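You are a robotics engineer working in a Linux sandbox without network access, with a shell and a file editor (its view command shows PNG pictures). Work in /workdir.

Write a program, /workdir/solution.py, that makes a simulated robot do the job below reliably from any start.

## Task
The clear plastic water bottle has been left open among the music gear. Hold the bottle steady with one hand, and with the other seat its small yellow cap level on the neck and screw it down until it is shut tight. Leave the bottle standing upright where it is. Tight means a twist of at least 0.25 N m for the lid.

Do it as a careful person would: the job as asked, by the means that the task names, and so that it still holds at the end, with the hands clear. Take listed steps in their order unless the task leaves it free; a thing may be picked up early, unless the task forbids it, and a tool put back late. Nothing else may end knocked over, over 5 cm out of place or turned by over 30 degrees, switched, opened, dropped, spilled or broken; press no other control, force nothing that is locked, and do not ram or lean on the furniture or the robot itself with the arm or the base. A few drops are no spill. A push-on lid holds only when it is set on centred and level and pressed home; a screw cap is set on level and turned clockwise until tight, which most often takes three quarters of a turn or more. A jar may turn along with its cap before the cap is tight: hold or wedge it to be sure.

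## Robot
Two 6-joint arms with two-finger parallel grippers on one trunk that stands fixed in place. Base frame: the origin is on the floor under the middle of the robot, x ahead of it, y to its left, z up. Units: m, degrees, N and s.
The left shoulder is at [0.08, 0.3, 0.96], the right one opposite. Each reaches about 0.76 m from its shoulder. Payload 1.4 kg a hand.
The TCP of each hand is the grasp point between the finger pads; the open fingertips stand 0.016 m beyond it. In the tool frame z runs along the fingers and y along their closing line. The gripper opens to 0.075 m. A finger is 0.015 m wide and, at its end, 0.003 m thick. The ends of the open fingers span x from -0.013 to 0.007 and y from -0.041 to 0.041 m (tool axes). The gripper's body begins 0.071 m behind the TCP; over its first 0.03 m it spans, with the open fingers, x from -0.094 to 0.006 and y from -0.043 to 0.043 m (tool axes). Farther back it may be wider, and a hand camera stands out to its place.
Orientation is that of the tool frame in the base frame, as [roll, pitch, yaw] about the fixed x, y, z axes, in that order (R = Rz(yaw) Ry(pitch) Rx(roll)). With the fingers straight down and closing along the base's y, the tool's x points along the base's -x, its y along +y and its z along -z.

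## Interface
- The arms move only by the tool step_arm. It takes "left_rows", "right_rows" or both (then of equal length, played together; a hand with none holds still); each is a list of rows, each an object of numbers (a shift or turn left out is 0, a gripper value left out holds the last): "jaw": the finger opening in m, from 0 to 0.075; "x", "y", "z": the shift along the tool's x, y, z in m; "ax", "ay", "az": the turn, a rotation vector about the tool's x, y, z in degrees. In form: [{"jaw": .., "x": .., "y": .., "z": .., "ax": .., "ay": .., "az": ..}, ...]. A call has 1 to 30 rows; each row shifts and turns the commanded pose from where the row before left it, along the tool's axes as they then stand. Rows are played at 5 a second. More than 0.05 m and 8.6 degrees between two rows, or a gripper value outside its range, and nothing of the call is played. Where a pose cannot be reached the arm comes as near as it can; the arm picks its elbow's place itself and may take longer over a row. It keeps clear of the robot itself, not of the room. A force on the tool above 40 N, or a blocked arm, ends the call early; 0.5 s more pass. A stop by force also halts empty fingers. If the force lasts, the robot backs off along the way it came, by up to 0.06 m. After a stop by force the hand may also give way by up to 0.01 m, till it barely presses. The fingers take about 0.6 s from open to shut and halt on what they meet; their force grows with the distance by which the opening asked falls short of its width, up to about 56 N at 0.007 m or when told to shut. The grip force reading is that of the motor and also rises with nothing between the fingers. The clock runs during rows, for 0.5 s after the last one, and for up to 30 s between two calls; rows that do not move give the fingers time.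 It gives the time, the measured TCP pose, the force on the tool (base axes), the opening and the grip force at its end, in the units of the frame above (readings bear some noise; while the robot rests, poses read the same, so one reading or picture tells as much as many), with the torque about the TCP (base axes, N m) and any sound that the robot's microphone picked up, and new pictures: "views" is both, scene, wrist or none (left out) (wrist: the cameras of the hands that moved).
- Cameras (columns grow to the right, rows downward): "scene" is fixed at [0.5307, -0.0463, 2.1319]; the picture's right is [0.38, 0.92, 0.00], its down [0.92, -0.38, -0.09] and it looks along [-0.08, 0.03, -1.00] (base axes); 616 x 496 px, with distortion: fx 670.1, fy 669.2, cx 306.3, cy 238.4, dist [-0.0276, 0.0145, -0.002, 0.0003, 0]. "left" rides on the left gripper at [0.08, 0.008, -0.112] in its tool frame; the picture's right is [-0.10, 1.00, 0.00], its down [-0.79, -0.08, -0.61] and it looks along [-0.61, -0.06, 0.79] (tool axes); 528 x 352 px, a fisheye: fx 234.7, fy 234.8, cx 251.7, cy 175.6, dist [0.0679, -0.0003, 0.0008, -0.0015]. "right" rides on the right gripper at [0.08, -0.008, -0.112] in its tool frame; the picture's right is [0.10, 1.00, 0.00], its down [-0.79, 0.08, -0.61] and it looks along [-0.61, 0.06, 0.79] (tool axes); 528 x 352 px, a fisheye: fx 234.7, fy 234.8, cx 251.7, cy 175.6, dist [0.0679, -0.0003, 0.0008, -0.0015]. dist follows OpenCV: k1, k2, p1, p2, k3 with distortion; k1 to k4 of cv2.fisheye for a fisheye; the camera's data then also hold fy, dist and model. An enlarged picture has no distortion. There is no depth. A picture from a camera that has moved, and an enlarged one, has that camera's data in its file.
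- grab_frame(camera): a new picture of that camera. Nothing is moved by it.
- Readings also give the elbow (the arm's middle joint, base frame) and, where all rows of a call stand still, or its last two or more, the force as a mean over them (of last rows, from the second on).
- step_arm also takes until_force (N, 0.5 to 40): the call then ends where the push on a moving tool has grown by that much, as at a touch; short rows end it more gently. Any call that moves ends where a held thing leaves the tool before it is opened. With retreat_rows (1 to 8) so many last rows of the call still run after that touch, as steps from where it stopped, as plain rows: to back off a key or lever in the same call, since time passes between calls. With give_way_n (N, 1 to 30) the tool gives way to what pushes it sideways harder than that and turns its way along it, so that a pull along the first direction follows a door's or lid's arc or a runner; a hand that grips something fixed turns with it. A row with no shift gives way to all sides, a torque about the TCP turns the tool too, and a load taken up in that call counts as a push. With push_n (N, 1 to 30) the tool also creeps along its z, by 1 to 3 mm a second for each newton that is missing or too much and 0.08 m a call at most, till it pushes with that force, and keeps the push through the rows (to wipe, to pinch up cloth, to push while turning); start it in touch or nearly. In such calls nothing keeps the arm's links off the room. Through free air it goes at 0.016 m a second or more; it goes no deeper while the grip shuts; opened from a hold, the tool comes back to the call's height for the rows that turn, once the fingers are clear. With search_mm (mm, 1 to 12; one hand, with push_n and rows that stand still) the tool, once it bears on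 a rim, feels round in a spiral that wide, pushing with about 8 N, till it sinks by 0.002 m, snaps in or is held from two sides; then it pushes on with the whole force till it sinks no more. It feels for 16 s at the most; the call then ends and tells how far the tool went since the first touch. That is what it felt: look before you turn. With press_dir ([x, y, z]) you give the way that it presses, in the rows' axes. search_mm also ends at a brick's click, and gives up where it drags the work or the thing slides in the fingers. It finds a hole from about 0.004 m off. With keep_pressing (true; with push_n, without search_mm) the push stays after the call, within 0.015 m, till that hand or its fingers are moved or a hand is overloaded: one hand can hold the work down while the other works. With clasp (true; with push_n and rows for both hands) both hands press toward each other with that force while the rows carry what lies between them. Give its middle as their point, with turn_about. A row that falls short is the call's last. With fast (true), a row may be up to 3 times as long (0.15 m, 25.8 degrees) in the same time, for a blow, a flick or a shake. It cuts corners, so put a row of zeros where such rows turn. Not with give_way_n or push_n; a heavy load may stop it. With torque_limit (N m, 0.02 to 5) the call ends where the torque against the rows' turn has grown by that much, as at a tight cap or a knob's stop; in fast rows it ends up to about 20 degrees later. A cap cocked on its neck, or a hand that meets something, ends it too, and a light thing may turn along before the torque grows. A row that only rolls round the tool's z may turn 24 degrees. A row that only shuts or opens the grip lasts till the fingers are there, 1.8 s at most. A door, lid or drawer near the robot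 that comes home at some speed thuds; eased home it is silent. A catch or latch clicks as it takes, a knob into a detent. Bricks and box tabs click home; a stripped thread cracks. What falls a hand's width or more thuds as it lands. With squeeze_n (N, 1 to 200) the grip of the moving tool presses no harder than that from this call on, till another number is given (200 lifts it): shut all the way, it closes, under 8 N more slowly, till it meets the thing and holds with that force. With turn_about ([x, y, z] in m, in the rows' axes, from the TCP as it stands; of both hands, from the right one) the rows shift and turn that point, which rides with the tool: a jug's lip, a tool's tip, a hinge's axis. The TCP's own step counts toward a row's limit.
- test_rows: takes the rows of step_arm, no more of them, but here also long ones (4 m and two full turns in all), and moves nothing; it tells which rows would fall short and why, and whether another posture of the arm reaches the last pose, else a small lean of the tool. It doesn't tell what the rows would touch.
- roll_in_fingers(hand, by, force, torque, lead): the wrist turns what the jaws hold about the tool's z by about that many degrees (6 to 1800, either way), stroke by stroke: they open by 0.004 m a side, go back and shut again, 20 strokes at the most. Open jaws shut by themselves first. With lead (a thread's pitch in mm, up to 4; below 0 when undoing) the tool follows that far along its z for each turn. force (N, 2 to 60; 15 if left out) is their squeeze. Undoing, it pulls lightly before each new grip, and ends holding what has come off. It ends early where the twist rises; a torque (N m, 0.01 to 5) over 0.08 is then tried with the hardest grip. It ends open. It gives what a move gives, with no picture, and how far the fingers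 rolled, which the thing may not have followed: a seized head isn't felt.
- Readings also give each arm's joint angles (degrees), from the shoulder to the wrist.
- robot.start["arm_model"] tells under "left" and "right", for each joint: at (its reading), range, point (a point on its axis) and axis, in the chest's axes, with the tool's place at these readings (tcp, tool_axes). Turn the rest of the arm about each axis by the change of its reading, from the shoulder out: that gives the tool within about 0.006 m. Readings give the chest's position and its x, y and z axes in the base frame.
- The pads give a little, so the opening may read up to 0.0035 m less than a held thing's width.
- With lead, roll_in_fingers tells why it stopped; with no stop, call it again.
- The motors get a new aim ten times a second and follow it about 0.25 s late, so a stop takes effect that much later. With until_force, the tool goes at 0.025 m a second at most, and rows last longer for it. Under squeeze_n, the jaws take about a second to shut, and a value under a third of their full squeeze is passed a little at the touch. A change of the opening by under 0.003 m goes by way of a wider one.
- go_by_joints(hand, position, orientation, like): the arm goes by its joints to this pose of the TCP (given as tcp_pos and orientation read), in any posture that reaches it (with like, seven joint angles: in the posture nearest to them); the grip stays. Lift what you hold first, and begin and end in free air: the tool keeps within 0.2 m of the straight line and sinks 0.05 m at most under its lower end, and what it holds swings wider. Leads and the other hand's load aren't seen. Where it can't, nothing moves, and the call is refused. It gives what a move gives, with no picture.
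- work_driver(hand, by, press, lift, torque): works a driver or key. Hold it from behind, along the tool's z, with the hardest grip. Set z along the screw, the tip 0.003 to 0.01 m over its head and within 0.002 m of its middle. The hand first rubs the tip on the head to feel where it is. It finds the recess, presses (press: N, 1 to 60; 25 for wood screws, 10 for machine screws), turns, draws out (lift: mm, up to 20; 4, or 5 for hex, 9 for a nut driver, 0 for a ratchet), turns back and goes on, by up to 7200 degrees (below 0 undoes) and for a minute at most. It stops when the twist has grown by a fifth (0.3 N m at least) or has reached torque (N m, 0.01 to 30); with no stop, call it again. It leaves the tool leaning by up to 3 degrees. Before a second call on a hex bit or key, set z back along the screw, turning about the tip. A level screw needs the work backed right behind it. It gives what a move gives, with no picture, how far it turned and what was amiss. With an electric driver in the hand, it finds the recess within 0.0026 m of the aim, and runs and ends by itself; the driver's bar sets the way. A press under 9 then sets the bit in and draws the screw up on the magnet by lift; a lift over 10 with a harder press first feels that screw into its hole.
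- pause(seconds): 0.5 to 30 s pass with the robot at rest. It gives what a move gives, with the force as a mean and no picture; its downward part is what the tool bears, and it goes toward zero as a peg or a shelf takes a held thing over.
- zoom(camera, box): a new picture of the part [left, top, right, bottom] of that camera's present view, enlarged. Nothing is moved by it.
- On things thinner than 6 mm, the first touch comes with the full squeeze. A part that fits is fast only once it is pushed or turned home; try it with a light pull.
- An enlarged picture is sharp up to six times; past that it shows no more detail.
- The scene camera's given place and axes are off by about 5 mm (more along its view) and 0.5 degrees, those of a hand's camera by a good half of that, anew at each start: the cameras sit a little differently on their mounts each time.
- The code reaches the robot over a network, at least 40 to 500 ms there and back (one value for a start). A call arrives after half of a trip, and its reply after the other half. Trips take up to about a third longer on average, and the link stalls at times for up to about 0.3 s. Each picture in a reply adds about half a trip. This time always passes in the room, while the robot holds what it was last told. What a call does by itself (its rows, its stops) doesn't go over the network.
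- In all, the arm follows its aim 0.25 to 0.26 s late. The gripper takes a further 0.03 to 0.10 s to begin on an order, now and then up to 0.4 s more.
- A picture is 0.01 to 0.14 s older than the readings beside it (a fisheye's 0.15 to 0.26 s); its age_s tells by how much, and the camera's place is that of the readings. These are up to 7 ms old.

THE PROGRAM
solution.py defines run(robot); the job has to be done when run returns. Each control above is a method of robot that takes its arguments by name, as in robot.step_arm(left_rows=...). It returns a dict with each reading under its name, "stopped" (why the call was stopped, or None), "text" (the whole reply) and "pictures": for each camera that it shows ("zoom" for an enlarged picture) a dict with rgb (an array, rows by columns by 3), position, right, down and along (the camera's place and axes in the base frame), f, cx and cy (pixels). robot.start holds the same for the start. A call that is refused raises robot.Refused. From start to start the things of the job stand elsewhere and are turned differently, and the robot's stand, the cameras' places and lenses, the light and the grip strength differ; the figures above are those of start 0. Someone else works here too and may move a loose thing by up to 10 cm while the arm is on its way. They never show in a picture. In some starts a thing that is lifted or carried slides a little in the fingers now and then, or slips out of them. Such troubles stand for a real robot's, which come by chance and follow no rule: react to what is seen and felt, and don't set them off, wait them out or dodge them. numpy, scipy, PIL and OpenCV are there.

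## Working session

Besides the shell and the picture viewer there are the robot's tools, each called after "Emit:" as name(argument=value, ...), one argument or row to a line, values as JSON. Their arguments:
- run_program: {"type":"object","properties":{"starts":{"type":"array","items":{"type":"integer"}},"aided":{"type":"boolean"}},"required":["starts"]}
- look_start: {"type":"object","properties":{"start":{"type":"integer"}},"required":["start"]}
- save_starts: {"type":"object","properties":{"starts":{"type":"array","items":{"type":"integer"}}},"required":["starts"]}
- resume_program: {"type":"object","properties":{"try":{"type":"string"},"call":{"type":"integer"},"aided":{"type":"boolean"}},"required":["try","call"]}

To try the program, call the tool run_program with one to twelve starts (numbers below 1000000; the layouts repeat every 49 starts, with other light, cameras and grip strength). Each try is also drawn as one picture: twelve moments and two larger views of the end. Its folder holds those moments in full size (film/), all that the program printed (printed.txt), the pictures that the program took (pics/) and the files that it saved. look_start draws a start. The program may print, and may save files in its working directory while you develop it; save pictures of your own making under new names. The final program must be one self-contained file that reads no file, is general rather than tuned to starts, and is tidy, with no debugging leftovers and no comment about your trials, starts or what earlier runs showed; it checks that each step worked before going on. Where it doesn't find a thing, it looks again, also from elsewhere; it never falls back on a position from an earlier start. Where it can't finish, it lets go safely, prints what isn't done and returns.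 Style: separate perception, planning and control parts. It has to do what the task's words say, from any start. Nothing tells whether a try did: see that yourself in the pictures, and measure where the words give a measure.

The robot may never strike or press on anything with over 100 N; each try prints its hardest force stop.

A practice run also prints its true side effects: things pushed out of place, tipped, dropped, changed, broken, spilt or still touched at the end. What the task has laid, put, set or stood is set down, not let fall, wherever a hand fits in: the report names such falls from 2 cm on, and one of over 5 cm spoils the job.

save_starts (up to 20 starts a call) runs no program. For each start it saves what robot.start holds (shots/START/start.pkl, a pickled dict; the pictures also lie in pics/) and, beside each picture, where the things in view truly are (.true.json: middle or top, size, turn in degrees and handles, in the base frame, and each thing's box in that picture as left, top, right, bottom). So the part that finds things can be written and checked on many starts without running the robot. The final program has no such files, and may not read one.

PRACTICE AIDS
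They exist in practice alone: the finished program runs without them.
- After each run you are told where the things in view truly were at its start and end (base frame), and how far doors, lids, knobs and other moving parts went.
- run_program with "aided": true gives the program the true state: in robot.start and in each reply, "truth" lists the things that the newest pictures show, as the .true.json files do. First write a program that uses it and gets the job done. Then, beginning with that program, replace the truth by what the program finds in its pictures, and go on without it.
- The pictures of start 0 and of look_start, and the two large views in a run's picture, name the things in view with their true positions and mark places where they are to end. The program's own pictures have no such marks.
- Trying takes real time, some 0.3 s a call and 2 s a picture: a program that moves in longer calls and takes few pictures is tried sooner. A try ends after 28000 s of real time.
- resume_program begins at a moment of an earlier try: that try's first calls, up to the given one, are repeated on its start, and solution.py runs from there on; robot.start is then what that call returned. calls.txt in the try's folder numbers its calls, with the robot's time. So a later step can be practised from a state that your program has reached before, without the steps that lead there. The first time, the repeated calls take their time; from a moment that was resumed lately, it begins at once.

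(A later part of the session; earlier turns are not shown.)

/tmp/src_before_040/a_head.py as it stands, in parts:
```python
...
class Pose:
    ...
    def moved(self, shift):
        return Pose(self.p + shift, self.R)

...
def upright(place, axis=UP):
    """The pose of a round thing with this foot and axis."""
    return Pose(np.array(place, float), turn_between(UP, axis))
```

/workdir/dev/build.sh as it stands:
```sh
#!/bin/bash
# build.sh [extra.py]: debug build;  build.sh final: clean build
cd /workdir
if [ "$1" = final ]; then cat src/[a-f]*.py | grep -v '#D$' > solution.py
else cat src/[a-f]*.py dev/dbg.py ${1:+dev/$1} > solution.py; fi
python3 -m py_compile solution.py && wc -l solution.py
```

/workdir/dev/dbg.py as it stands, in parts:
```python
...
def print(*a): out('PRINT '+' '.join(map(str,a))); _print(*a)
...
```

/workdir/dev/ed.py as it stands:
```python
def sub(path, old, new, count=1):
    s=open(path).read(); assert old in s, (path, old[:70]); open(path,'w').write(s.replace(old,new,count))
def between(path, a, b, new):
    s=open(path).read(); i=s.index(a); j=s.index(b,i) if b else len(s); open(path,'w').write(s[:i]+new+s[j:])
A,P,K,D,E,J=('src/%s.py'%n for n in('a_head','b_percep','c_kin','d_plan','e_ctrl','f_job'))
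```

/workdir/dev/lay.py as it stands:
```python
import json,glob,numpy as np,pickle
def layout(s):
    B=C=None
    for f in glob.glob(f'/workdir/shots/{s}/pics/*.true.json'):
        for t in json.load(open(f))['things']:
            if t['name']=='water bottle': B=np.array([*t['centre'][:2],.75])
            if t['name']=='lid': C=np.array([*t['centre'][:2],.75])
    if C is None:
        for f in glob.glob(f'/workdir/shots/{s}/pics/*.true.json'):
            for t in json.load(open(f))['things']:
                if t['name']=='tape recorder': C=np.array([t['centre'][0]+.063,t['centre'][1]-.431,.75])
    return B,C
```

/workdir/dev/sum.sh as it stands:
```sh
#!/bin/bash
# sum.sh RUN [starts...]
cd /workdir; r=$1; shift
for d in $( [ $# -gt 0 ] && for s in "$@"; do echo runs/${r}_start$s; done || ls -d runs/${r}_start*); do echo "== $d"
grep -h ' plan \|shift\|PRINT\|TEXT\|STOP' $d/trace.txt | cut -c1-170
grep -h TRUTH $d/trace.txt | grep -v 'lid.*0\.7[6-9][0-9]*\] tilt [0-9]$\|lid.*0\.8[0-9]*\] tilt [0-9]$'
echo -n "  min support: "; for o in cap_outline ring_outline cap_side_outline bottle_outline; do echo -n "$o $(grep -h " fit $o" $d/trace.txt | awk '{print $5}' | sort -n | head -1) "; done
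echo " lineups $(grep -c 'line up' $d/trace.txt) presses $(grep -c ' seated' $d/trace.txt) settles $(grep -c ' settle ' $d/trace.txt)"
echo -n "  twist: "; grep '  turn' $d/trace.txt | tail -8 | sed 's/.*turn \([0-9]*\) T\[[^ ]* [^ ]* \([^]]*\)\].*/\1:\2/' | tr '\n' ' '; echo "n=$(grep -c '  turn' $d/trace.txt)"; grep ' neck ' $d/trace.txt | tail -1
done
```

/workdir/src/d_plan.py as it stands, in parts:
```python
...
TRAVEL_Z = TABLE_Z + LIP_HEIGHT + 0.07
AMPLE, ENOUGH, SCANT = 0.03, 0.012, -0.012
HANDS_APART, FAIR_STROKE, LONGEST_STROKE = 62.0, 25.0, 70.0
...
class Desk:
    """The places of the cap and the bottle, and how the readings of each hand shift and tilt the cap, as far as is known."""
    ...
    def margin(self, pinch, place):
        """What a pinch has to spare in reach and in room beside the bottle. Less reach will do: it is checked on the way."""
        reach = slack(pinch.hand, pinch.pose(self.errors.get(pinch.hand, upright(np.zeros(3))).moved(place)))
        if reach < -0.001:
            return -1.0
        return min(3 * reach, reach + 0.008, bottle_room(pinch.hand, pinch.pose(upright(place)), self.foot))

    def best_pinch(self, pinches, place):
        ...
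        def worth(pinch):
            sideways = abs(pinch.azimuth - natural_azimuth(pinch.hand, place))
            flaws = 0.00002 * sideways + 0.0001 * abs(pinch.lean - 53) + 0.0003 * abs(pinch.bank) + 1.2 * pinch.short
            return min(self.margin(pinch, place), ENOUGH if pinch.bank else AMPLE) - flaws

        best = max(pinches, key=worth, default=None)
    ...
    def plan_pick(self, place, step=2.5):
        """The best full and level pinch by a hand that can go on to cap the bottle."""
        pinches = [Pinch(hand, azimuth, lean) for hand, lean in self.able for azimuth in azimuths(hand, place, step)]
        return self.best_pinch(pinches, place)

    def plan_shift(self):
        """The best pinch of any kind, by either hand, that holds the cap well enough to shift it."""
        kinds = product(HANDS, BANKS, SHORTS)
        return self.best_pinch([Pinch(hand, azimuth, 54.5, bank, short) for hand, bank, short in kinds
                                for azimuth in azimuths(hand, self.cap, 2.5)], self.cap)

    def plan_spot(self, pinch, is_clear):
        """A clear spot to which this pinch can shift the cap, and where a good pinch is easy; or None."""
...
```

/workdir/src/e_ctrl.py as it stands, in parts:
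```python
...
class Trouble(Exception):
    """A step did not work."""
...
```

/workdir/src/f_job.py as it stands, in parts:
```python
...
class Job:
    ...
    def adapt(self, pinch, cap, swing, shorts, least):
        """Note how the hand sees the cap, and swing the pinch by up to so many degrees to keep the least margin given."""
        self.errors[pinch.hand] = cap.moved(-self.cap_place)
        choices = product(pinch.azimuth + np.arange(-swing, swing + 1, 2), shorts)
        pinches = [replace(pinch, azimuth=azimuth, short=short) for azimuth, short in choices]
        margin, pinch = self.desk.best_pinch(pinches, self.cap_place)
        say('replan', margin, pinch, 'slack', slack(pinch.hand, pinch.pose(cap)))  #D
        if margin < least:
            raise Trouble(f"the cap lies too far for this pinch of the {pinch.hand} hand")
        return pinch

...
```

Emit:
run_program(
  starts=[69,68,57,118,117,73],
  aided=true,
)

```text
start 69: the program ran to its end; ended at 307 s after 245 calls; force stops 0; side effects: none; picture: runs/047_start69/film.png
truly, at the start (base frame, m): water bottle middle [0.582, -0.117, 0.856], turned 126.0 degrees; tape record key middle [0.479, 0.306, 0.793], slid to -0.0 (shut 0.0, open 0.002); tape play key middle [0.501, 0.284, 0.793], slid to -0.0 (shut 0.0, open 0.002); tape rewind key middle [0.524, 0.261, 0.793], slid to -0.0 (shut 0.0, open 0.002); cassette middle [0.389, 0.403, 0.756], turned -37.0 degrees; tape stop key middle [0.547, 0.238, 0.793], slid to -0.0 (shut 0.0, open 0.002); tape recorder lid middle [0.57, 0.33, 0.807], turned to -0.0 degrees (shut 0.0, open 100.0); cassette middle [0.456, 0.47, 0.756], turned -46.0 degrees; tape recorder middle [0.587, 0.346, 0.778], turned -45.0 degrees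; sponge middle [0.265, 0.506, 0.766]; cassette middle [0.523, 0.537, 0.756], turned -55.0 degrees; rechargeable battery middle [0.304, 0.575, 0.757], turned -5.0 degrees; marker pen middle [0.696, 0.265, 0.759], turned 40.0 degrees; velvet record brush middle [0.665, 0.127, 0.763], turned -35.0 degrees; rechargeable battery middle [0.324, 0.621, 0.757], turned -35.0 degrees; lid middle [0.651, -0.085, 0.756], turned -45.0 degrees
truly, at the end (base frame, m): water bottle middle [0.582, -0.118, 0.856], turned 125.0 degrees; lid middle [0.582, -0.118, 0.96], turned 105.0 degrees; tape record key middle [0.479, 0.306, 0.793], slid to -0.0 (shut 0.0, open 0.002); tape play key middle [0.501, 0.284, 0.793], slid to -0.0 (shut 0.0, open 0.002); tape rewind key middle [0.524, 0.261, 0.793], slid to -0.0 (shut 0.0, open 0.002); tape stop key middle [0.547, 0.238, 0.793], slid to -0.0 (shut 0.0, open 0.002); tape recorder lid middle [0.57, 0.33, 0.807], turned to -0.0 degrees (shut 0.0, open 100.0); cassette middle [0.389, 0.403, 0.756], turned -37.0 degrees; tape recorder middle [0.587, 0.346, 0.778], turned -45.0 degrees; cassette middle [0.456, 0.47, 0.756], turned -46.0 degrees; sponge middle [0.265, 0.506, 0.766]
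truly, parts that move: tape record key slides from 0 (shut) to 2 (open) mm: -0 at the start, -0 to -0 on the way, -0 at the end; tape play key slides from 0 (shut) to 2 (open) mm: -0 at the start, -0 to -0 on the way, -0 at the end; tape rewind key slides from 0 (shut) to 2 (open) mm: -0 at the start, -0 to -0 on the way, -0 at the end; tape stop key slides from 0 (shut) to 2 (open) mm: -0 at the start, -0 to -0 on the way, -0 at the end; tape recorder lid turns from 0 (shut) to 100 (open) degrees: -0 at the start, -0 to -0 on the way, -0 at the end; speed switch slides from 0 (shut) to 30 (open) mm: 0 at the start, 0 to 0 on the way, 0 at the end; platter turns from 0 (shut) to 360 (open) degrees: -0 at the start, -0 to -0 on the way, -0 at the end; record player volume knob turns from -140 (shut) to 140 (open) degrees: -140 at the start, -140 to -140 on the way, -140 at the end
The cap is screwed on tight.
The bottle stands free.
calls 245 clock 306.7

start 68: the program ran to its end; ended at 350 s after 226 calls; force stops 0; side effects: none; picture: runs/047_start68/film.png
truly, at the start (base frame, m): water bottle middle [0.611, 0.055, 0.856], turned 135.0 degrees; tape record key middle [0.514, 0.412, 0.793], slid to -0.0 (shut 0.0, open 0.002); tape play key middle [0.537, 0.39, 0.793], slid to -0.0 (shut 0.0, open 0.002); tape rewind key middle [0.559, 0.367, 0.793], slid to -0.0 (shut 0.0, open 0.002); tape stop key middle [0.582, 0.344, 0.793], slid to -0.0 (shut 0.0, open 0.002); cassette middle [0.424, 0.509, 0.756], turned -37.0 degrees; tape recorder lid middle [0.606, 0.436, 0.807], turned to -0.0 degrees (shut 0.0, open 100.0); tape recorder middle [0.622, 0.453, 0.778], turned -45.0 degrees; cassette middle [0.491, 0.576, 0.756], turned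 -46.0 degrees; velvet record brush middle [0.7, 0.233, 0.763], turned -35.0 degrees; sponge middle [0.301, 0.612, 0.766]; marker pen middle [0.732, 0.371, 0.759], turned 40.0 degrees; top desk drawers desk drawer middle [0.495, 0.255, 0.504], slid to 0.0 (shut 0.0, open 0.385); cassette middle [0.559, 0.643, 0.756], turned -55.0 degrees; rechargeable battery middle [0.34, 0.681, 0.757], turned -5.0 degrees; lid middle [0.686, 0.021, 0.756], turned -45.0 degrees
truly, at the end (base frame, m): water bottle middle [0.615, 0.054, 0.856], turned 130.0 degrees; lid middle [0.615, 0.054, 0.96], turned 23.0 degrees; tape record key middle [0.514, 0.412, 0.793], slid to -0.0 (shut 0.0, open 0.002); tape play key middle [0.537, 0.39, 0.793], slid to -0.0 (shut 0.0, open 0.002); tape rewind key middle [0.559, 0.367, 0.793], slid to -0.0 (shut 0.0, open 0.002); tape stop key middle [0.582, 0.344, 0.793], slid to -0.0 (shut 0.0, open 0.002); tape recorder lid middle [0.606, 0.436, 0.807], turned to -0.0 degrees (shut 0.0, open 100.0); cassette middle [0.424, 0.509, 0.756], turned -37.0 degrees; tape recorder middle [0.622, 0.453, 0.778], turned -45.0 degrees
truly, parts that move: tape record key slides from 0 (shut) to 2 (open) mm: -0 at the start, -0 to -0 on the way, -0 at the end; tape play key slides from 0 (shut) to 2 (open) mm: -0 at the start, -0 to -0 on the way, -0 at the end; tape rewind key slides from 0 (shut) to 2 (open) mm: -0 at the start, -0 to -0 on the way, -0 at the end; tape stop key slides from 0 (shut) to 2 (open) mm: -0 at the start, -0 to -0 on the way, -0 at the end; tape recorder lid turns from 0 (shut) to 100 (open) degrees: -0 at the start, -0 to -0 on the way, -0 at the end; top desk drawers desk drawer slides from 0 (shut) to 385 (open) mm: 0 at the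 start, 0 to 0 on the way, 0 at the end; record player start key slides from 0 (shut) to 2 (open) mm: -0 at the start, -0 to -0 on the way, -0 at the end; platter turns from 0 (shut) to 360 (open) degrees: -0 at the start, -0 to -0 on the way, -0 at the end
The cap is screwed on tight.
The bottle stands free.
calls 226 clock 349.6

start 57: the program ran to its end; ended at 384 s after 234 calls; force stops 0; side effects: none; picture: runs/047_start57/film.png
truly, at the start (base frame, m): water bottle middle [0.597, 0.065, 0.856], turned 49.0 degrees; tape record key middle [0.514, 0.412, 0.793], slid to -0.0 (shut 0.0, open 0.002); tape play key middle [0.537, 0.39, 0.793], slid to -0.0 (shut 0.0, open 0.002); tape rewind key middle [0.559, 0.367, 0.793], slid to -0.0 (shut 0.0, open 0.002); tape stop key middle [0.582, 0.344, 0.793], slid to -0.0 (shut 0.0, open 0.002); cassette middle [0.424, 0.509, 0.756], turned -37.0 degrees; tape recorder lid middle [0.606, 0.436, 0.807], turned to -0.0 degrees (shut 0.0, open 100.0); tape recorder middle [0.622, 0.453, 0.778], turned -45.0 degrees; cassette middle [0.491, 0.576, 0.756], turned -46.0 degrees; velvet record brush middle [0.7, 0.233, 0.763], turned -35.0 degrees; sponge middle [0.301, 0.612, 0.766]; marker pen middle [0.732, 0.371, 0.759], turned 40.0 degrees; top desk drawers desk drawer middle [0.495, 0.255, 0.504], slid to 0.0 (shut 0.0, open 0.385); cassette middle [0.559, 0.643, 0.756], turned -55.0 degrees; rechargeable battery middle [0.34, 0.681, 0.757], turned -5.0 degrees; lid middle [0.686, 0.021, 0.756], turned -45.0 degrees
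truly, at the end (base frame, m): water bottle middle [0.6, 0.066, 0.856], turned 39.0 degrees; lid middle [0.6, 0.066, 0.96], turned 15.0 degrees; tape record key middle [0.514, 0.412, 0.793], slid to -0.0 (shut 0.0, open 0.002); tape play key middle [0.537, 0.39, 0.793], slid to -0.0 (shut 0.0, open 0.002); tape rewind key middle [0.559, 0.367, 0.793], slid to -0.0 (shut 0.0, open 0.002); tape stop key middle [0.582, 0.344, 0.793], slid to -0.0 (shut 0.0, open 0.002); tape recorder lid middle [0.606, 0.436, 0.807], turned to -0.0 degrees (shut 0.0, open 100.0); cassette middle [0.424, 0.509, 0.756], turned -37.0 degrees
truly, parts that move: tape record key slides from 0 (shut) to 2 (open) mm: -0 at the start, -0 to -0 on the way, -0 at the end; tape play key slides from 0 (shut) to 2 (open) mm: -0 at the start, -0 to -0 on the way, -0 at the end; tape rewind key slides from 0 (shut) to 2 (open) mm: -0 at the start, -0 to -0 on the way, -0 at the end; tape stop key slides from 0 (shut) to 2 (open) mm: -0 at the start, -0 to -0 on the way, -0 at the end; tape recorder lid turns from 0 (shut) to 100 (open) degrees: -0 at the start, -0 to -0 on the way, -0 at the end; top desk drawers desk drawer slides from 0 (shut) to 385 (open) mm: 0 at the start, 0 to 0 on the way, 0 at the end; record player volume knob turns from -140 (shut) to 140 (open) degrees: -140 at the start, -140 to -140 on the way, -140 at the end; platter turns from 0 (shut) to 360 (open) degrees: -0 at the start, -0 to -0 on the way, -0 at the end
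The cap is screwed on tight.
The bottle stands free.
calls 234 clock 382.9

start 118: the program ran to its end; ended at 463 s after 407 calls; force stops 0; side effects: none; picture: runs/047_start118/film.png
truly, at the start (base frame, m): water bottle middle [0.582, -0.117, 0.856], turned 126.0 degrees; tape record key middle [0.479, 0.306, 0.793], slid to -0.0 (shut 0.0, open 0.002); tape play key middle [0.501, 0.284, 0.793], slid to -0.0 (shut 0.0, open 0.002); tape rewind key middle [0.524, 0.261, 0.793], slid to -0.0 (shut 0.0, open 0.002); cassette middle [0.389, 0.403, 0.756], turned -37.0 degrees; tape stop key middle [0.547, 0.238, 0.793], slid to -0.0 (shut 0.0, open 0.002); tape recorder lid middle [0.57, 0.33, 0.807], turned to -0.0 degrees (shut 0.0, open 100.0); cassette middle [0.456, 0.47, 0.756], turned -46.0 degrees; tape recorder middle [0.587, 0.346, 0.778], turned -45.0 degrees; sponge middle [0.265, 0.506, 0.766]; cassette middle [0.523, 0.537, 0.756], turned -55.0 degrees; rechargeable battery middle [0.304, 0.575, 0.757], turned -5.0 degrees; marker pen middle [0.696, 0.265, 0.759], turned 40.0 degrees; velvet record brush middle [0.665, 0.127, 0.763], turned -35.0 degrees; rechargeable battery middle [0.324, 0.621, 0.757], turned -35.0 degrees; lid middle [0.651, -0.085, 0.756], turned -45.0 degrees
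truly, at the end (base frame, m): water bottle middle [0.577, -0.121, 0.856], turned 136.0 degrees; lid middle [0.577, -0.121, 0.96], turned 110.0 degrees; tape record key middle [0.479, 0.306, 0.793], slid to -0.0 (shut 0.0, open 0.002); tape play key middle [0.501, 0.284, 0.793], slid to -0.0 (shut 0.0, open 0.002); tape rewind key middle [0.524, 0.261, 0.793], slid to -0.0 (shut 0.0, open 0.002); tape stop key middle [0.547, 0.238, 0.793], slid to -0.0 (shut 0.0, open 0.002); tape recorder lid middle [0.57, 0.33, 0.807], turned to -0.0 degrees (shut 0.0, open 100.0); cassette middle [0.389, 0.403, 0.756], turned -37.0 degrees; tape recorder middle [0.587, 0.346, 0.778], turned -45.0 degrees; cassette middle [0.456, 0.47, 0.756], turned -46.0 degrees; sponge middle [0.265, 0.506, 0.766]; velvet record brush middle [0.665, 0.127, 0.763], turned -35.0 degrees
truly, parts that move: tape record key slides from 0 (shut) to 2 (open) mm: -0 at the start, -0 to -0 on the way, -0 at the end; tape play key slides from 0 (shut) to 2 (open) mm: -0 at the start, -0 to -0 on the way, -0 at the end; tape rewind key slides from 0 (shut) to 2 (open) mm: -0 at the start, -0 to -0 on the way, -0 at the end; tape stop key slides from 0 (shut) to 2 (open) mm: -0 at the start, -0 to -0 on the way, -0 at the end; tape recorder lid turns from 0 (shut) to 100 (open) degrees: -0 at the start, -0 to -0 on the way, -0 at the end; platter turns from 0 (shut) to 360 (open) degrees: -0 at the start, -0 to -0 on the way, -0 at the end; record player volume knob turns from -140 (shut) to 140 (open) degrees: -140 at the start, -140 to -140 on the way, -140 at the end; tonearm turns from 14 (shut) to -2 (open) degrees: 13.9 at the start, 13.9 to 13.9 on the way, 13.9 at the end
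Setback: the hand does not get to the cap.
Setback: the hand does not get to the cap.
Setback: the hand does not get to the cap.
The cap is screwed on tight.
The bottle stands free.
calls 407 clock 462.5

start 117: the program ran to its end; ended at 370 s after 227 calls; force stops 0; side effects: none; picture: runs/047_start117/film.png
truly, at the start (base frame, m): water bottle middle [0.611, 0.055, 0.856], turned 135.0 degrees; tape record key middle [0.514, 0.412, 0.793], slid to -0.0 (shut 0.0, open 0.002); tape play key middle [0.537, 0.39, 0.793], slid to -0.0 (shut 0.0, open 0.002); tape rewind key middle [0.559, 0.367, 0.793], slid to -0.0 (shut 0.0, open 0.002); tape stop key middle [0.582, 0.344, 0.793], slid to -0.0 (shut 0.0, open 0.002); cassette middle [0.424, 0.509, 0.756], turned -37.0 degrees; tape recorder lid middle [0.606, 0.436, 0.807], turned to -0.0 degrees (shut 0.0, open 100.0); tape recorder middle [0.622, 0.453, 0.778], turned -45.0 degrees; cassette middle [0.491, 0.576, 0.756], turned -46.0 degrees; velvet record brush middle [0.7, 0.233, 0.763], turned -35.0 degrees; sponge middle [0.301, 0.612, 0.766]; marker pen middle [0.732, 0.371, 0.759], turned 40.0 degrees; top desk drawers desk drawer middle [0.495, 0.255, 0.504], slid to 0.0 (shut 0.0, open 0.385); cassette middle [0.559, 0.643, 0.756], turned -55.0 degrees; rechargeable battery middle [0.34, 0.681, 0.757], turned -5.0 degrees; lid middle [0.686, 0.021, 0.756], turned -45.0 degrees
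truly, at the end (base frame, m): water bottle middle [0.614, 0.053, 0.856], turned 131.0 degrees; lid middle [0.614, 0.053, 0.96], turned 16.0 degrees; tape record key middle [0.514, 0.412, 0.793], slid to -0.0 (shut 0.0, open 0.002); tape play key middle [0.537, 0.39, 0.793], slid to -0.0 (shut 0.0, open 0.002); tape rewind key middle [0.559, 0.367, 0.793], slid to -0.0 (shut 0.0, open 0.002); tape stop key middle [0.582, 0.344, 0.793], slid to -0.0 (shut 0.0, open 0.002); tape recorder lid middle [0.606, 0.436, 0.807], turned to -0.0 degrees (shut 0.0, open 100.0); cassette middle [0.424, 0.509, 0.756], turned -37.0 degrees; tape recorder middle [0.622, 0.453, 0.778], turned -45.0 degrees
truly, parts that move: tape record key slides from 0 (shut) to 2 (open) mm: -0 at the start, -0 to -0 on the way, -0 at the end; tape play key slides from 0 (shut) to 2 (open) mm: -0 at the start, -0 to -0 on the way, -0 at the end; tape rewind key slides from 0 (shut) to 2 (open) mm: -0 at the start, -0 to -0 on the way, -0 at the end; tape stop key slides from 0 (shut) to 2 (open) mm: -0 at the start, -0 to -0 on the way, -0 at the end; tape recorder lid turns from 0 (shut) to 100 (open) degrees: -0 at the start, -0 to -0 on the way, -0 at the end; top desk drawers desk drawer slides from 0 (shut) to 385 (open) mm: 0 at the start, 0 to 0 on the way, 0 at the end; speed switch slides from 0 (shut) to 30 (open) mm: 0 at the start, 0 to 0 on the way, 0 at the end; record player start key slides from 0 (shut) to 2 (open) mm: -0 at the start, -0 to -0 on the way, -0 at the end
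The cap is screwed on tight.
The bottle stands free.
calls 227 clock 369.1

start 73: the program ran to its end; ended at 331 s after 270 calls; force stops 0; side effects: none; picture: runs/047_start73/film.png
truly, at the start (base frame, m): water bottle middle [0.59, -0.136, 0.856], turned -29.0 degrees; tape record key middle [0.479, 0.306, 0.793], slid to -0.0 (shut 0.0, open 0.002); tape play key middle [0.501, 0.284, 0.793], slid to -0.0 (shut 0.0, open 0.002); tape rewind key middle [0.524, 0.261, 0.793], slid to -0.0 (shut 0.0, open 0.002); cassette middle [0.389, 0.403, 0.756], turned -37.0 degrees; tape stop key middle [0.547, 0.238, 0.793], slid to -0.0 (shut 0.0, open 0.002); tape recorder lid middle [0.57, 0.33, 0.807], turned to -0.0 degrees (shut 0.0, open 100.0); cassette middle [0.456, 0.47, 0.756], turned -46.0 degrees; tape recorder middle [0.587, 0.346, 0.778], turned -45.0 degrees; sponge middle [0.265, 0.506, 0.766]; cassette middle [0.523, 0.537, 0.756], turned -55.0 degrees; rechargeable battery middle [0.304, 0.575, 0.757], turned -5.0 degrees; marker pen middle [0.696, 0.265, 0.759], turned 40.0 degrees; velvet record brush middle [0.665, 0.127, 0.763], turned -35.0 degrees; rechargeable battery middle [0.324, 0.621, 0.757], turned -35.0 degrees; lid middle [0.651, -0.085, 0.756], turned -45.0 degrees
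truly, at the end (base frame, m): water bottle middle [0.592, -0.132, 0.856], turned -28.0 degrees; lid middle [0.592, -0.132, 0.96], turned 118.0 degrees; tape record key middle [0.479, 0.306, 0.793], slid to -0.0 (shut 0.0, open 0.002); tape play key middle [0.501, 0.284, 0.793], slid to -0.0 (shut 0.0, open 0.002); tape rewind key middle [0.524, 0.261, 0.793], slid to -0.0 (shut 0.0, open 0.002); tape stop key middle [0.547, 0.238, 0.793], slid to -0.0 (shut 0.0, open 0.002); tape recorder lid middle [0.57, 0.33, 0.807], turned to -0.0 degrees (shut 0.0, open 100.0); cassette middle [0.389, 0.403, 0.756], turned -37.0 degrees; tape recorder middle [0.587, 0.346, 0.778], turned -45.0 degrees; cassette middle [0.456, 0.47, 0.756], turned -46.0 degrees; sponge middle [0.265, 0.506, 0.766]; velvet record brush middle [0.665, 0.127, 0.763], turned -35.0 degrees
truly, parts that move: tape record key slides from 0 (shut) to 2 (open) mm: -0 at the start, -0 to -0 on the way, -0 at the end; tape play key slides from 0 (shut) to 2 (open) mm: -0 at the start, -0 to -0 on the way, -0 at the end; tape rewind key slides from 0 (shut) to 2 (open) mm: -0 at the start, -0 to -0 on the way, -0 at the end; tape stop key slides from 0 (shut) to 2 (open) mm: -0 at the start, -0 to -0 on the way, -0 at the end; tape recorder lid turns from 0 (shut) to 100 (open) degrees: -0 at the start, -0 to -0 on the way, -0 at the end; speed switch slides from 0 (shut) to 30 (open) mm: 0 at the start, 0 to 0 on the way, 0 at the end; platter turns from 0 (shut) to 360 (open) degrees: -0 at the start, -0 to -0 on the way, -0 at the end; record player start key slides from 0 (shut) to 2 (open) mm: -0 at the start, -0 to -0 on the way, -0 at the end
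The cap is screwed on tight.
The bottle stands free.
calls 270 clock 331.0
```

```bash
cd /workdir; dev/sum.sh 047
```

```text
== runs/047_start117
 16  21.4 plan -0.021 Pinch(left az9 l54 b0 s-1)
 24  30.3 shift -0.000 Pinch(right az37 l54 b8 s-1) [589.4 -32.0 750.0]
 58  85.7 plan 0.031 Pinch(left az13 l54 b0 s-1)
226 369.1 PRINT The cap is screwed on tight.
227 369.1 PRINT The bottle stands free.
  min support: cap_outline 0.867 ring_outline 0.618 cap_side_outline 0.667 bottle_outline 0.707  lineups 2 presses 1 settles 3
  twist: 52:0.07 60:0.10 68:0.12 8:0.25 15:0.33 22:0.43 30:0.51 38:0.66 n=38
215 344.8 neck [1.5 -1.9 203.7] [-0.1 0.5] h [10.1 -1.3 13.8] | w[614 55 857] y130 t1 l[614 56 960] y16 t1
== runs/047_start118
 17  17.0 plan -0.012 Pinch(right az-33 l54 b0 s-1)
 25  21.3 shift -0.012 Pinch(right az-33 l54 b0 s-1) None
 55  54.6 PRINT Setback: the hand does not get to the cap.
 69  69.1 plan -0.012 Pinch(right az-36 l54 b0 s-1)
 77  73.2 shift -0.012 Pinch(right az-36 l54 b0 s-1) None
108 108.0 PRINT Setback: the hand does not get to the cap.
122 122.6 plan -0.012 Pinch(right az-33 l54 b0 s-1)
130 126.8 shift -0.012 Pinch(right az-33 l54 b0 s-1) None
160 159.8 PRINT Setback: the hand does not get to the cap.
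174 173.8 plan -0.012 Pinch(right az-31 l54 b0 s-1)
182 177.9 shift -0.005 Pinch(left az-33 l54 b-8 s2) [680.1 -8.6 750.0]
225 227.8 plan 0.023 Pinch(right az10 l54 b0 s-1)
406 462.5 PRINT The cap is screwed on tight.
407 462.5 PRINT The bottle stands free.
 34  33.3 TRUTH water bottle [0.582, -0.117, 0.856] -> [0.582, -0.129, 0.858] tilt 7
 59  59.7 TRUTH water bottle [0.572, -0.128, 0.859] -> [0.582, -0.117, 0.856] tilt 0
  min support: cap_outline 0.829 ring_outline 0.811 cap_side_outline 0.659 bottle_outline 0.688  lineups 2 presses 1 settles 59
  twist: 39:0.15 47:0.32 54:0.40 62:0.49 70:0.57 8:0.59 16:0.54 23:0.66 n=39
395 441.4 neck [0.3 0.6 203.7] [0.1 0.6] h [10.0 -0.5 16.2] | w[575 -119 857] y135 t1 l[574 -117 960] y109 t1
== runs/047_start57
 17  23.1 plan -0.017 Pinch(left az3 l54 b0 s-1)
 25  32.1 shift 0.012 Pinch(right az34 l54 b8 s-1) [591.1 -41.8 750.0]
 59  88.9 plan 0.030 Pinch(left az10 l54 b0 s-1)
233 382.9 PRINT The cap is screwed on tight.
234 382.9 PRINT The bottle stands free.
  min support: cap_outline 0.885 ring_outline 0.627 cap_side_outline 0.671 bottle_outline 0.714  lineups 2 presses 1 settles 6
  twist: 7:0.13 14:0.17 22:0.27 29:0.37 36:0.36 43:0.51 51:0.63 58:0.49 n=40
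222 358.2 neck [0.3 -1.5 203.6] [1.0 -0.8] h [10.4 -1.7 16.6] | w[601 67 857] y39 t0 l[601 67 960] y14 t0
== runs/047_start68
 16  20.6 plan -0.021 Pinch(left az9 l54 b0 s-1)
 24  28.5 shift -0.004 Pinch(right az35 l54 b8 s-1) [591.2 -28.3 750.0]
 57  80.6 plan 0.031 Pinch(left az11 l54 b0 s-1)
225 349.6 PRINT The cap is screwed on tight.
226 349.6 PRINT The bottle stands free.
  min support: cap_outline 0.914 ring_outline 0.686 cap_side_outline 0.605 bottle_outline 0.720  lineups 2 presses 2 settles 0
  twist: 52:0.12 60:0.13 68:0.10 8:0.19 15:0.32 22:0.41 30:0.56 38:0.72 n=39
214 326.0 neck [2.3 -2.6 203.5] [0.9 -0.1] h [10.0 -0.7 13.8] | w[616 55 857] y129 t0 l[616 55 960] y23 t0
== runs/047_start69
 16  17.4 plan -0.012 Pinch(right az-36 l54 b0 s-1)
 24  22.1 shift 0.003 Pinch(left az-50 l54 b-8 s-1) [663.2 5.3 750.0]
 62  67.7 plan 0.028 Pinch(right az6 l54 b0 s-1)
244 306.7 PRINT The cap is screwed on tight.
245 306.7 PRINT The bottle stands free.
  min support: cap_outline 0.781 ring_outline 0.804 cap_side_outline 0.556 bottle_outline 0.669  lineups 3 presses 2 settles 22
  twist: 16:0.07 23:0.10 31:0.15 39:0.16 47:0.27 54:0.43 62:0.52 70:0.65 n=36
233 283.5 neck [1.3 0.1 203.9] [-1.2 -0.6] h [7.8 -0.8 14.4] | w[582 -117 857] y125 t1 l[581 -115 960] y105 t1
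== runs/047_start73
 17  17.2 plan -0.007 Pinch(right az-33 l54 b0 s-1)
 25  21.7 shift 0.005 Pinch(left az-30 l54 b-8 s2) [675.3 -26.3 750.0]
 63  67.0 plan 0.028 Pinch(right az1 l54 b0 s-1)
269 331.0 PRINT The cap is screwed on tight.
270 331.0 PRINT The bottle stands free.
  min support: cap_outline 0.867 ring_outline 0.666 cap_side_outline 0.566 bottle_outline 0.635  lineups 3 presses 2 settles 17
  twist: 31:0.06 39:0.12 47:0.23 54:0.37 62:0.44 70:0.54 8:0.59 16:0.67 n=38
258 310.0 neck [-0.1 -0.2 203.6] [-0.1 0.5] h [7.5 -2.5 13.6] | w[592 -132 857] y-31 t1 l[591 -131 960] y116 t1
```

```bash
cd /workdir && grep -h 'survey\|replan\|fit cap\|at cap\|pinched\|set down' runs/047_start118/trace.txt | sed -n '1,12p;34,50p' | cut -c1-150; for s in 69 68 57 117 73; do grep -h 'survey\|replan\|pinched' runs/047_start$s/trace.txt | head -7 | cut -c1-120 | sed 's/|.*//'; done
```

```text
 14  17.0 survey cap [657.8 -90.6 750.0] | w[582 -117 856] y126 t0 l[651 -85 756] y-45 t0
 17  17.0 survey bottle [587.4 -122.7 750.0] | w[582 -117 856] y126 t0 l[651 -85 756] y-45 t0
 33  31.2 fit cap_outline 0.832 [654.8 -84.5 751.5] [-3.0 6.0 -6.5] [-1.3 -0.8]
 33  31.2 replan -0.012 Pinch(right az-33 l54 b0 s-1) slack 0.008
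 36  34.4 fit cap_outline 0.882 [656.2 -84.6 752.4] [1.4 -0.1 0.9] [-0.3 -1.6]
 36  34.4 replan -0.012 Pinch(right az-33 l54 b0 s-1) slack 0.005
 39  37.4 fit cap_side_outline 0.802 [654.6 -84.6 751.2] [-1.7 0.0 -1.2] [0.2 -3.0]
 39  37.4 replan -0.012 Pinch(right az-33 l54 b0 s-1) slack 0.006
 42  40.6 fit cap_side_outline 0.829 [654.2 -85.2 751.5] [-0.4 -0.6 0.3] [-0.5 -1.8]
 42  40.6 replan -0.012 Pinch(right az-33 l54 b0 s-1) slack 0.007
 55  54.6 at cap    r p[657.1 -75.0 780.2] e[10.2 8.7 20.8] miss[9.8 6.2 11.2] 3.6 F[3 2 2] T[-0.18 0.03 -0.07] g43.9 el23
 66  69.1 survey cap [657.8 -90.5 750.0] | w[582 -115 856] y128 t0 l[651 -85 756] y-45 t0
171 173.8 survey cap [658.1 -90.7 750.0] | w[577 -117 856] y138 t0 l[651 -85 756] y-45 t0
174 173.8 survey bottle [582.7 -123.1 750.0] | w[577 -117 856] y138 t0 l[651 -85 756] y-45 t0
190 187.1 fit cap_outline 0.885 [653.0 -94.7 762.7] [-5.1 -4.0 4.7] [-2.5 -0.6]
190 187.1 replan -0.001 Pinch(left az-39 l54 b-8 s-1) slack 0.001
193 192.2 fit cap_outline 0.852 [658.6 -98.0 764.2] [5.6 -3.3 1.5] [-2.7 -0.5]
193 192.2 replan -0.002 Pinch(left az-37 l54 b-8 s2) slack -0.001
196 195.2 fit cap_side_outline 0.730 [656.8 -97.7 763.8] [-1.9 0.3 -0.5] [-3.7 0.2]
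196 195.2 replan -0.004 Pinch(left az-35 l54 b-8 s-1) slack -0.000
199 198.3 fit cap_side_outline 0.698 [654.4 -97.7 764.1] [-2.4 -0.0 0.3] [-3.2 0.1]
199 198.3 replan -0.004 Pinch(left az-35 l54 b-8 s-1) slack 0.002
209 209.6 at cap    l p[649.9 -89.0 781.7] e[6.6 4.7 8.2] miss[1.9 2.5 0.6] 0.4 F[-9 6 1] T[-0.04 -0.09 -0.02] g43.9 el16
211 212.4 pinched   l p[653.0 -89.3 781.6] e[4.6 -1.2 8.0] miss[5.0 2.2 0.5] 1.3 F[8 -4 0] T[0.03 0.07 0.01] g30.8 el16
214 218.0 set down  l p[677.6 -8.6 780.1] e[2.0 1.3 7.8] miss[2.6 -1.4 -1.5] 0.9 F[-8 4 3] T[-0.01 -0.03 0.00] g30.8 el34
222 227.8 survey cap [688.9 -9.7 750.0] | w[577 -118 856] y137 t0 l[682 -5 756] y-40 t0
225 227.8 survey bottle [582.5 -124.0 750.0] | w[577 -118 856] y137 t0 l[682 -5 756] y-40 t0
234 238.4 fit cap_outline 0.917 [683.8 -2.3 752.9] [-5.1 7.4 -5.1] [-0.7 -2.1]
234 238.4 replan 0.024 Pinch(right az8 l54 b0 s-1) slack 0.016
 14  17.4 survey cap [641.2 -76.8 750.0] 
 16  17.4 survey bottle [573.9 -108.7 750.0] 
 32  31.8 replan 0.001 Pinch(left az-48 l54 b-8 s-1) slack 0.000
 35  36.3 replan -0.001 Pinch(left az-42 l54 b-8 s4) slack 0.000
 38  39.5 replan -0.004 Pinch(left az-40 l54 b-8 s-1) slack 0.001
 41  42.3 replan -0.004 Pinch(left az-40 l54 b-8 s-1) slack 0.001
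 49  51.9 pinched   l p[652.5 -89.8 780.9] e[3.1 -0.3 7.5] miss[3.8 0.0 0.9] 1.2 F[-6 4 1] T[-0.04 -0.07 0.04] g31.0 el1
 14  20.6 survey cap [686.4 26.7 750.0] 
 16  20.6 survey bottle [611.9 59.7 750.0] 
 32  41.1 replan -0.002 Pinch(right az39 l54 b8 s-1) slack -0.001
 35  47.2 replan -0.001 Pinch(right az39 l54 b8 s-1) slack -0.000
 38  51.3 replan -0.002 Pinch(right az37 l54 b8 s-1) slack 0.001
 41  55.0 replan -0.002 Pinch(right az37 l54 b8 s-1) slack 0.001
 44  59.9 pinched   r p[683.0 19.8 772.8] e[3.1 -0.4 6.8] miss[1.8 -1.1 -0.7] 0.4 F[4 1 1] T[-0.09 0.08 -0.02] g31.1 el1
 15  23.1 survey cap [686.4 13.2 750.0] 
 17  23.1 survey bottle [597.2 58.2 750.0] 
 33  45.6 replan 0.008 Pinch(right az30 l54 b8 s-1) slack 0.003
 36  51.5 replan 0.008 Pinch(right az30 l54 b8 s-1) slack 0.004
 39  55.6 replan 0.008 Pinch(right az30 l54 b8 s4) slack 0.003
 42  59.5 replan -0.003 Pinch(right az30 l54 b8 s4) slack -0.001
 46  67.5 pinched   r p[686.7 21.7 768.9] e[3.4 1.6 7.6] miss[2.3 0.8 0.5] 0.6 F[-4 -2 2] T[0.06 -0.10 -0.02] g30.7 el9
 14  21.4 survey cap [684.7 23.0 750.0] 
 16  21.4 survey bottle [609.7 57.5 750.0] 
 32  43.3 replan -0.000 Pinch(right az37 l54 b8 s-1) slack 0.001
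 35  49.1 replan -0.000 Pinch(right az37 l54 b8 s-1) slack 0.000
 38  53.8 replan -0.000 Pinch(right az37 l54 b8 s-1) slack 0.000
 41  57.7 replan -0.002 Pinch(right az37 l54 b8 s-1) slack -0.001
 45  64.6 pinched   r p[683.9 21.5 773.7] e[2.8 1.3 8.5] miss[1.0 1.8 1.4] 0.7 F[3 2 0] T[-0.02 0.01 -0.01] g31.3 el12
 14  17.2 survey cap [659.8 -84.2 750.0] 
 17  17.2 survey bottle [597.9 -135.9 750.0] 
 33  31.3 replan 0.006 Pinch(left az-32 l54 b-8 s-1) slack 0.002
 36  36.8 replan 0.004 Pinch(left az-30 l54 b-8 s-1) slack 0.001
 39  40.0 replan 0.006 Pinch(left az-32 l54 b-8 s-1) slack 0.003
 42  42.9 replan 0.006 Pinch(left az-32 l54 b-8 s-1) slack 0.005
 49  51.6 pinched   l p[647.5 -90.7 784.2] e[1.5 -1.6 7.8] miss[0.8 -0.9 0.3] 0.7 F[-2 2 1] T[0.00 -0.03 -0.01] g31.2 el
```

```bash
cd /workdir && python3 - <<'E'
import sys; sys.path.insert(0,'dev')
from ed import *
sub(D,'AMPLE, ENOUGH, SCANT = 0.03, 0.012, -0.012','AMPLE, ENOUGH, SCANT = 0.03, 0.012, -0.007\n# Until a hand has looked for itself, the cap is taken to lie this much nearer than the fixed camera has it.\nDOUBT = np.array([-0.005, 0.0, 0.0])')
sub(D,'upright(np.zeros(3))).moved(place)','upright(DOUBT)).moved(place)')
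sub(D,'''            return min(self.margin(pinch, place), ENOUGH if pinch.bank else AMPLE) - flaws
''','''            margin = self.margin(pinch, place)
            return min(margin, 2.5 * margin, ENOUGH if pinch.bank else AMPLE) - flaws
''')
sub(J,'if margin < least:\n            raise Trouble(f"the cap lies','if margin < max(least, SCANT):\n            raise Trouble(f"the cap lies')
E
cat > dev/t_m5.py <<'E'
import sys,time; sys.path.insert(0,'dev')
def say(*a,**k): pass
for f in ('a_head','b_percep','c_kin','d_plan'): exec(open(f'src/{f}.py').read())
from lay import layout
for s in map(int,sys.argv[1:]):
    foot,C=layout(s); print(s,end=': ')
    for e in ((0,0),(10,0),(8,-8),(8,8),(-8,0),(14,-5)):
        e=np.array([*e,0])/1e3; D=Desk(C+e,foot+e,{})
        w,p=D.plan_pick(C+e); v,q=D.plan_shift(); spot=D.plan_spot(q,lambda way:True) if w<ENOUGH and v>=max(w+.002,SCANT) else None
        print(('pick %s%d %d'%(p.hand[0],p.azimuth,w*1e3) if w>=SCANT else 'NONE %d %d'%(w*1e3,v*1e3)) if spot is None else 'shift %s%d b%d s%d %d'%(q.hand[0],q.azimuth,q.bank,q.short*1e3,v*1e3),end=' | ')
    print()
E
python3 dev/t_m5.py 20 19 8 24 33 5 30 41 28 39 6 13
```

```text
20: shift l-45 b-8 s-1 0 | shift l-40 b-8 s1 -2 | shift l-38 b-8 s4 -3 | shift l-44 b-8 s1 0 | shift l-48 b-8 s-1 2 | shift l-35 b-8 s4 -5 | 
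19: shift r39 b8 s-1 1 | shift r36 b8 s4 0 | shift r38 b8 s1 0 | shift r34 b8 s4 -2 | shift r44 b8 s-1 5 | shift r36 b8 s4 -1 | 
8: shift r44 b0 s-1 9 | shift r29 b8 s-1 5 | shift r33 b8 s-1 10 | shift r29 b8 s1 6 | pick r49 12 | shift r33 b0 s-1 1 | 
24: shift l-40 b-8 s-1 9 | shift l-32 b-8 s-1 4 | shift l-28 b-8 s-1 1 | shift l-37 b-8 s-1 8 | shift l-45 b-8 s-1 12 | shift r-25 b-8 s-1 0 | 
33: pick l-72 10 | shift l-57 b-8 s-1 13 | shift l-55 b-8 s-1 12 | pick l-71 10 | pick l-75 12 | shift l-54 b-8 s-1 12 | 
5: pick l27 14 | pick l25 13 | pick l24 12 | pick l26 13 | pick l29 15 | pick l22 12 | 
30: pick r27 18 | pick l-48 11 | pick r26 15 | pick l-50 13 | pick r27 25 | shift r26 b0 s1 12 | 
41: pick r27 18 | shift r26 b0 s1 13 | pick r26 15 | pick l4 13 | pick r27 25 | shift r26 b0 s1 12 | 
28: pick r68 16 | pick r65 15 | pick r67 15 | pick r63 14 | pick r71 17 | pick r64 14 | 
39: pick l3 17 | pick l-1 13 | shift r26 b0 s-1 16 | pick l1 16 | pick r27 25 | shift r26 b0 s1 12 | 
6: pick r27 18 | pick l-46 13 | pick r26 15 | pick l-48 16 | pick r27 25 | pick l-43 10 | 
13: pick l-49 20 | pick l-43 15 | pick l-44 16 | pick l-45 17 | pick r27 25 | pick l-41 12 | 
```

```bash
cd /workdir && dev/build.sh
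```

```text
1569 solution.py
```

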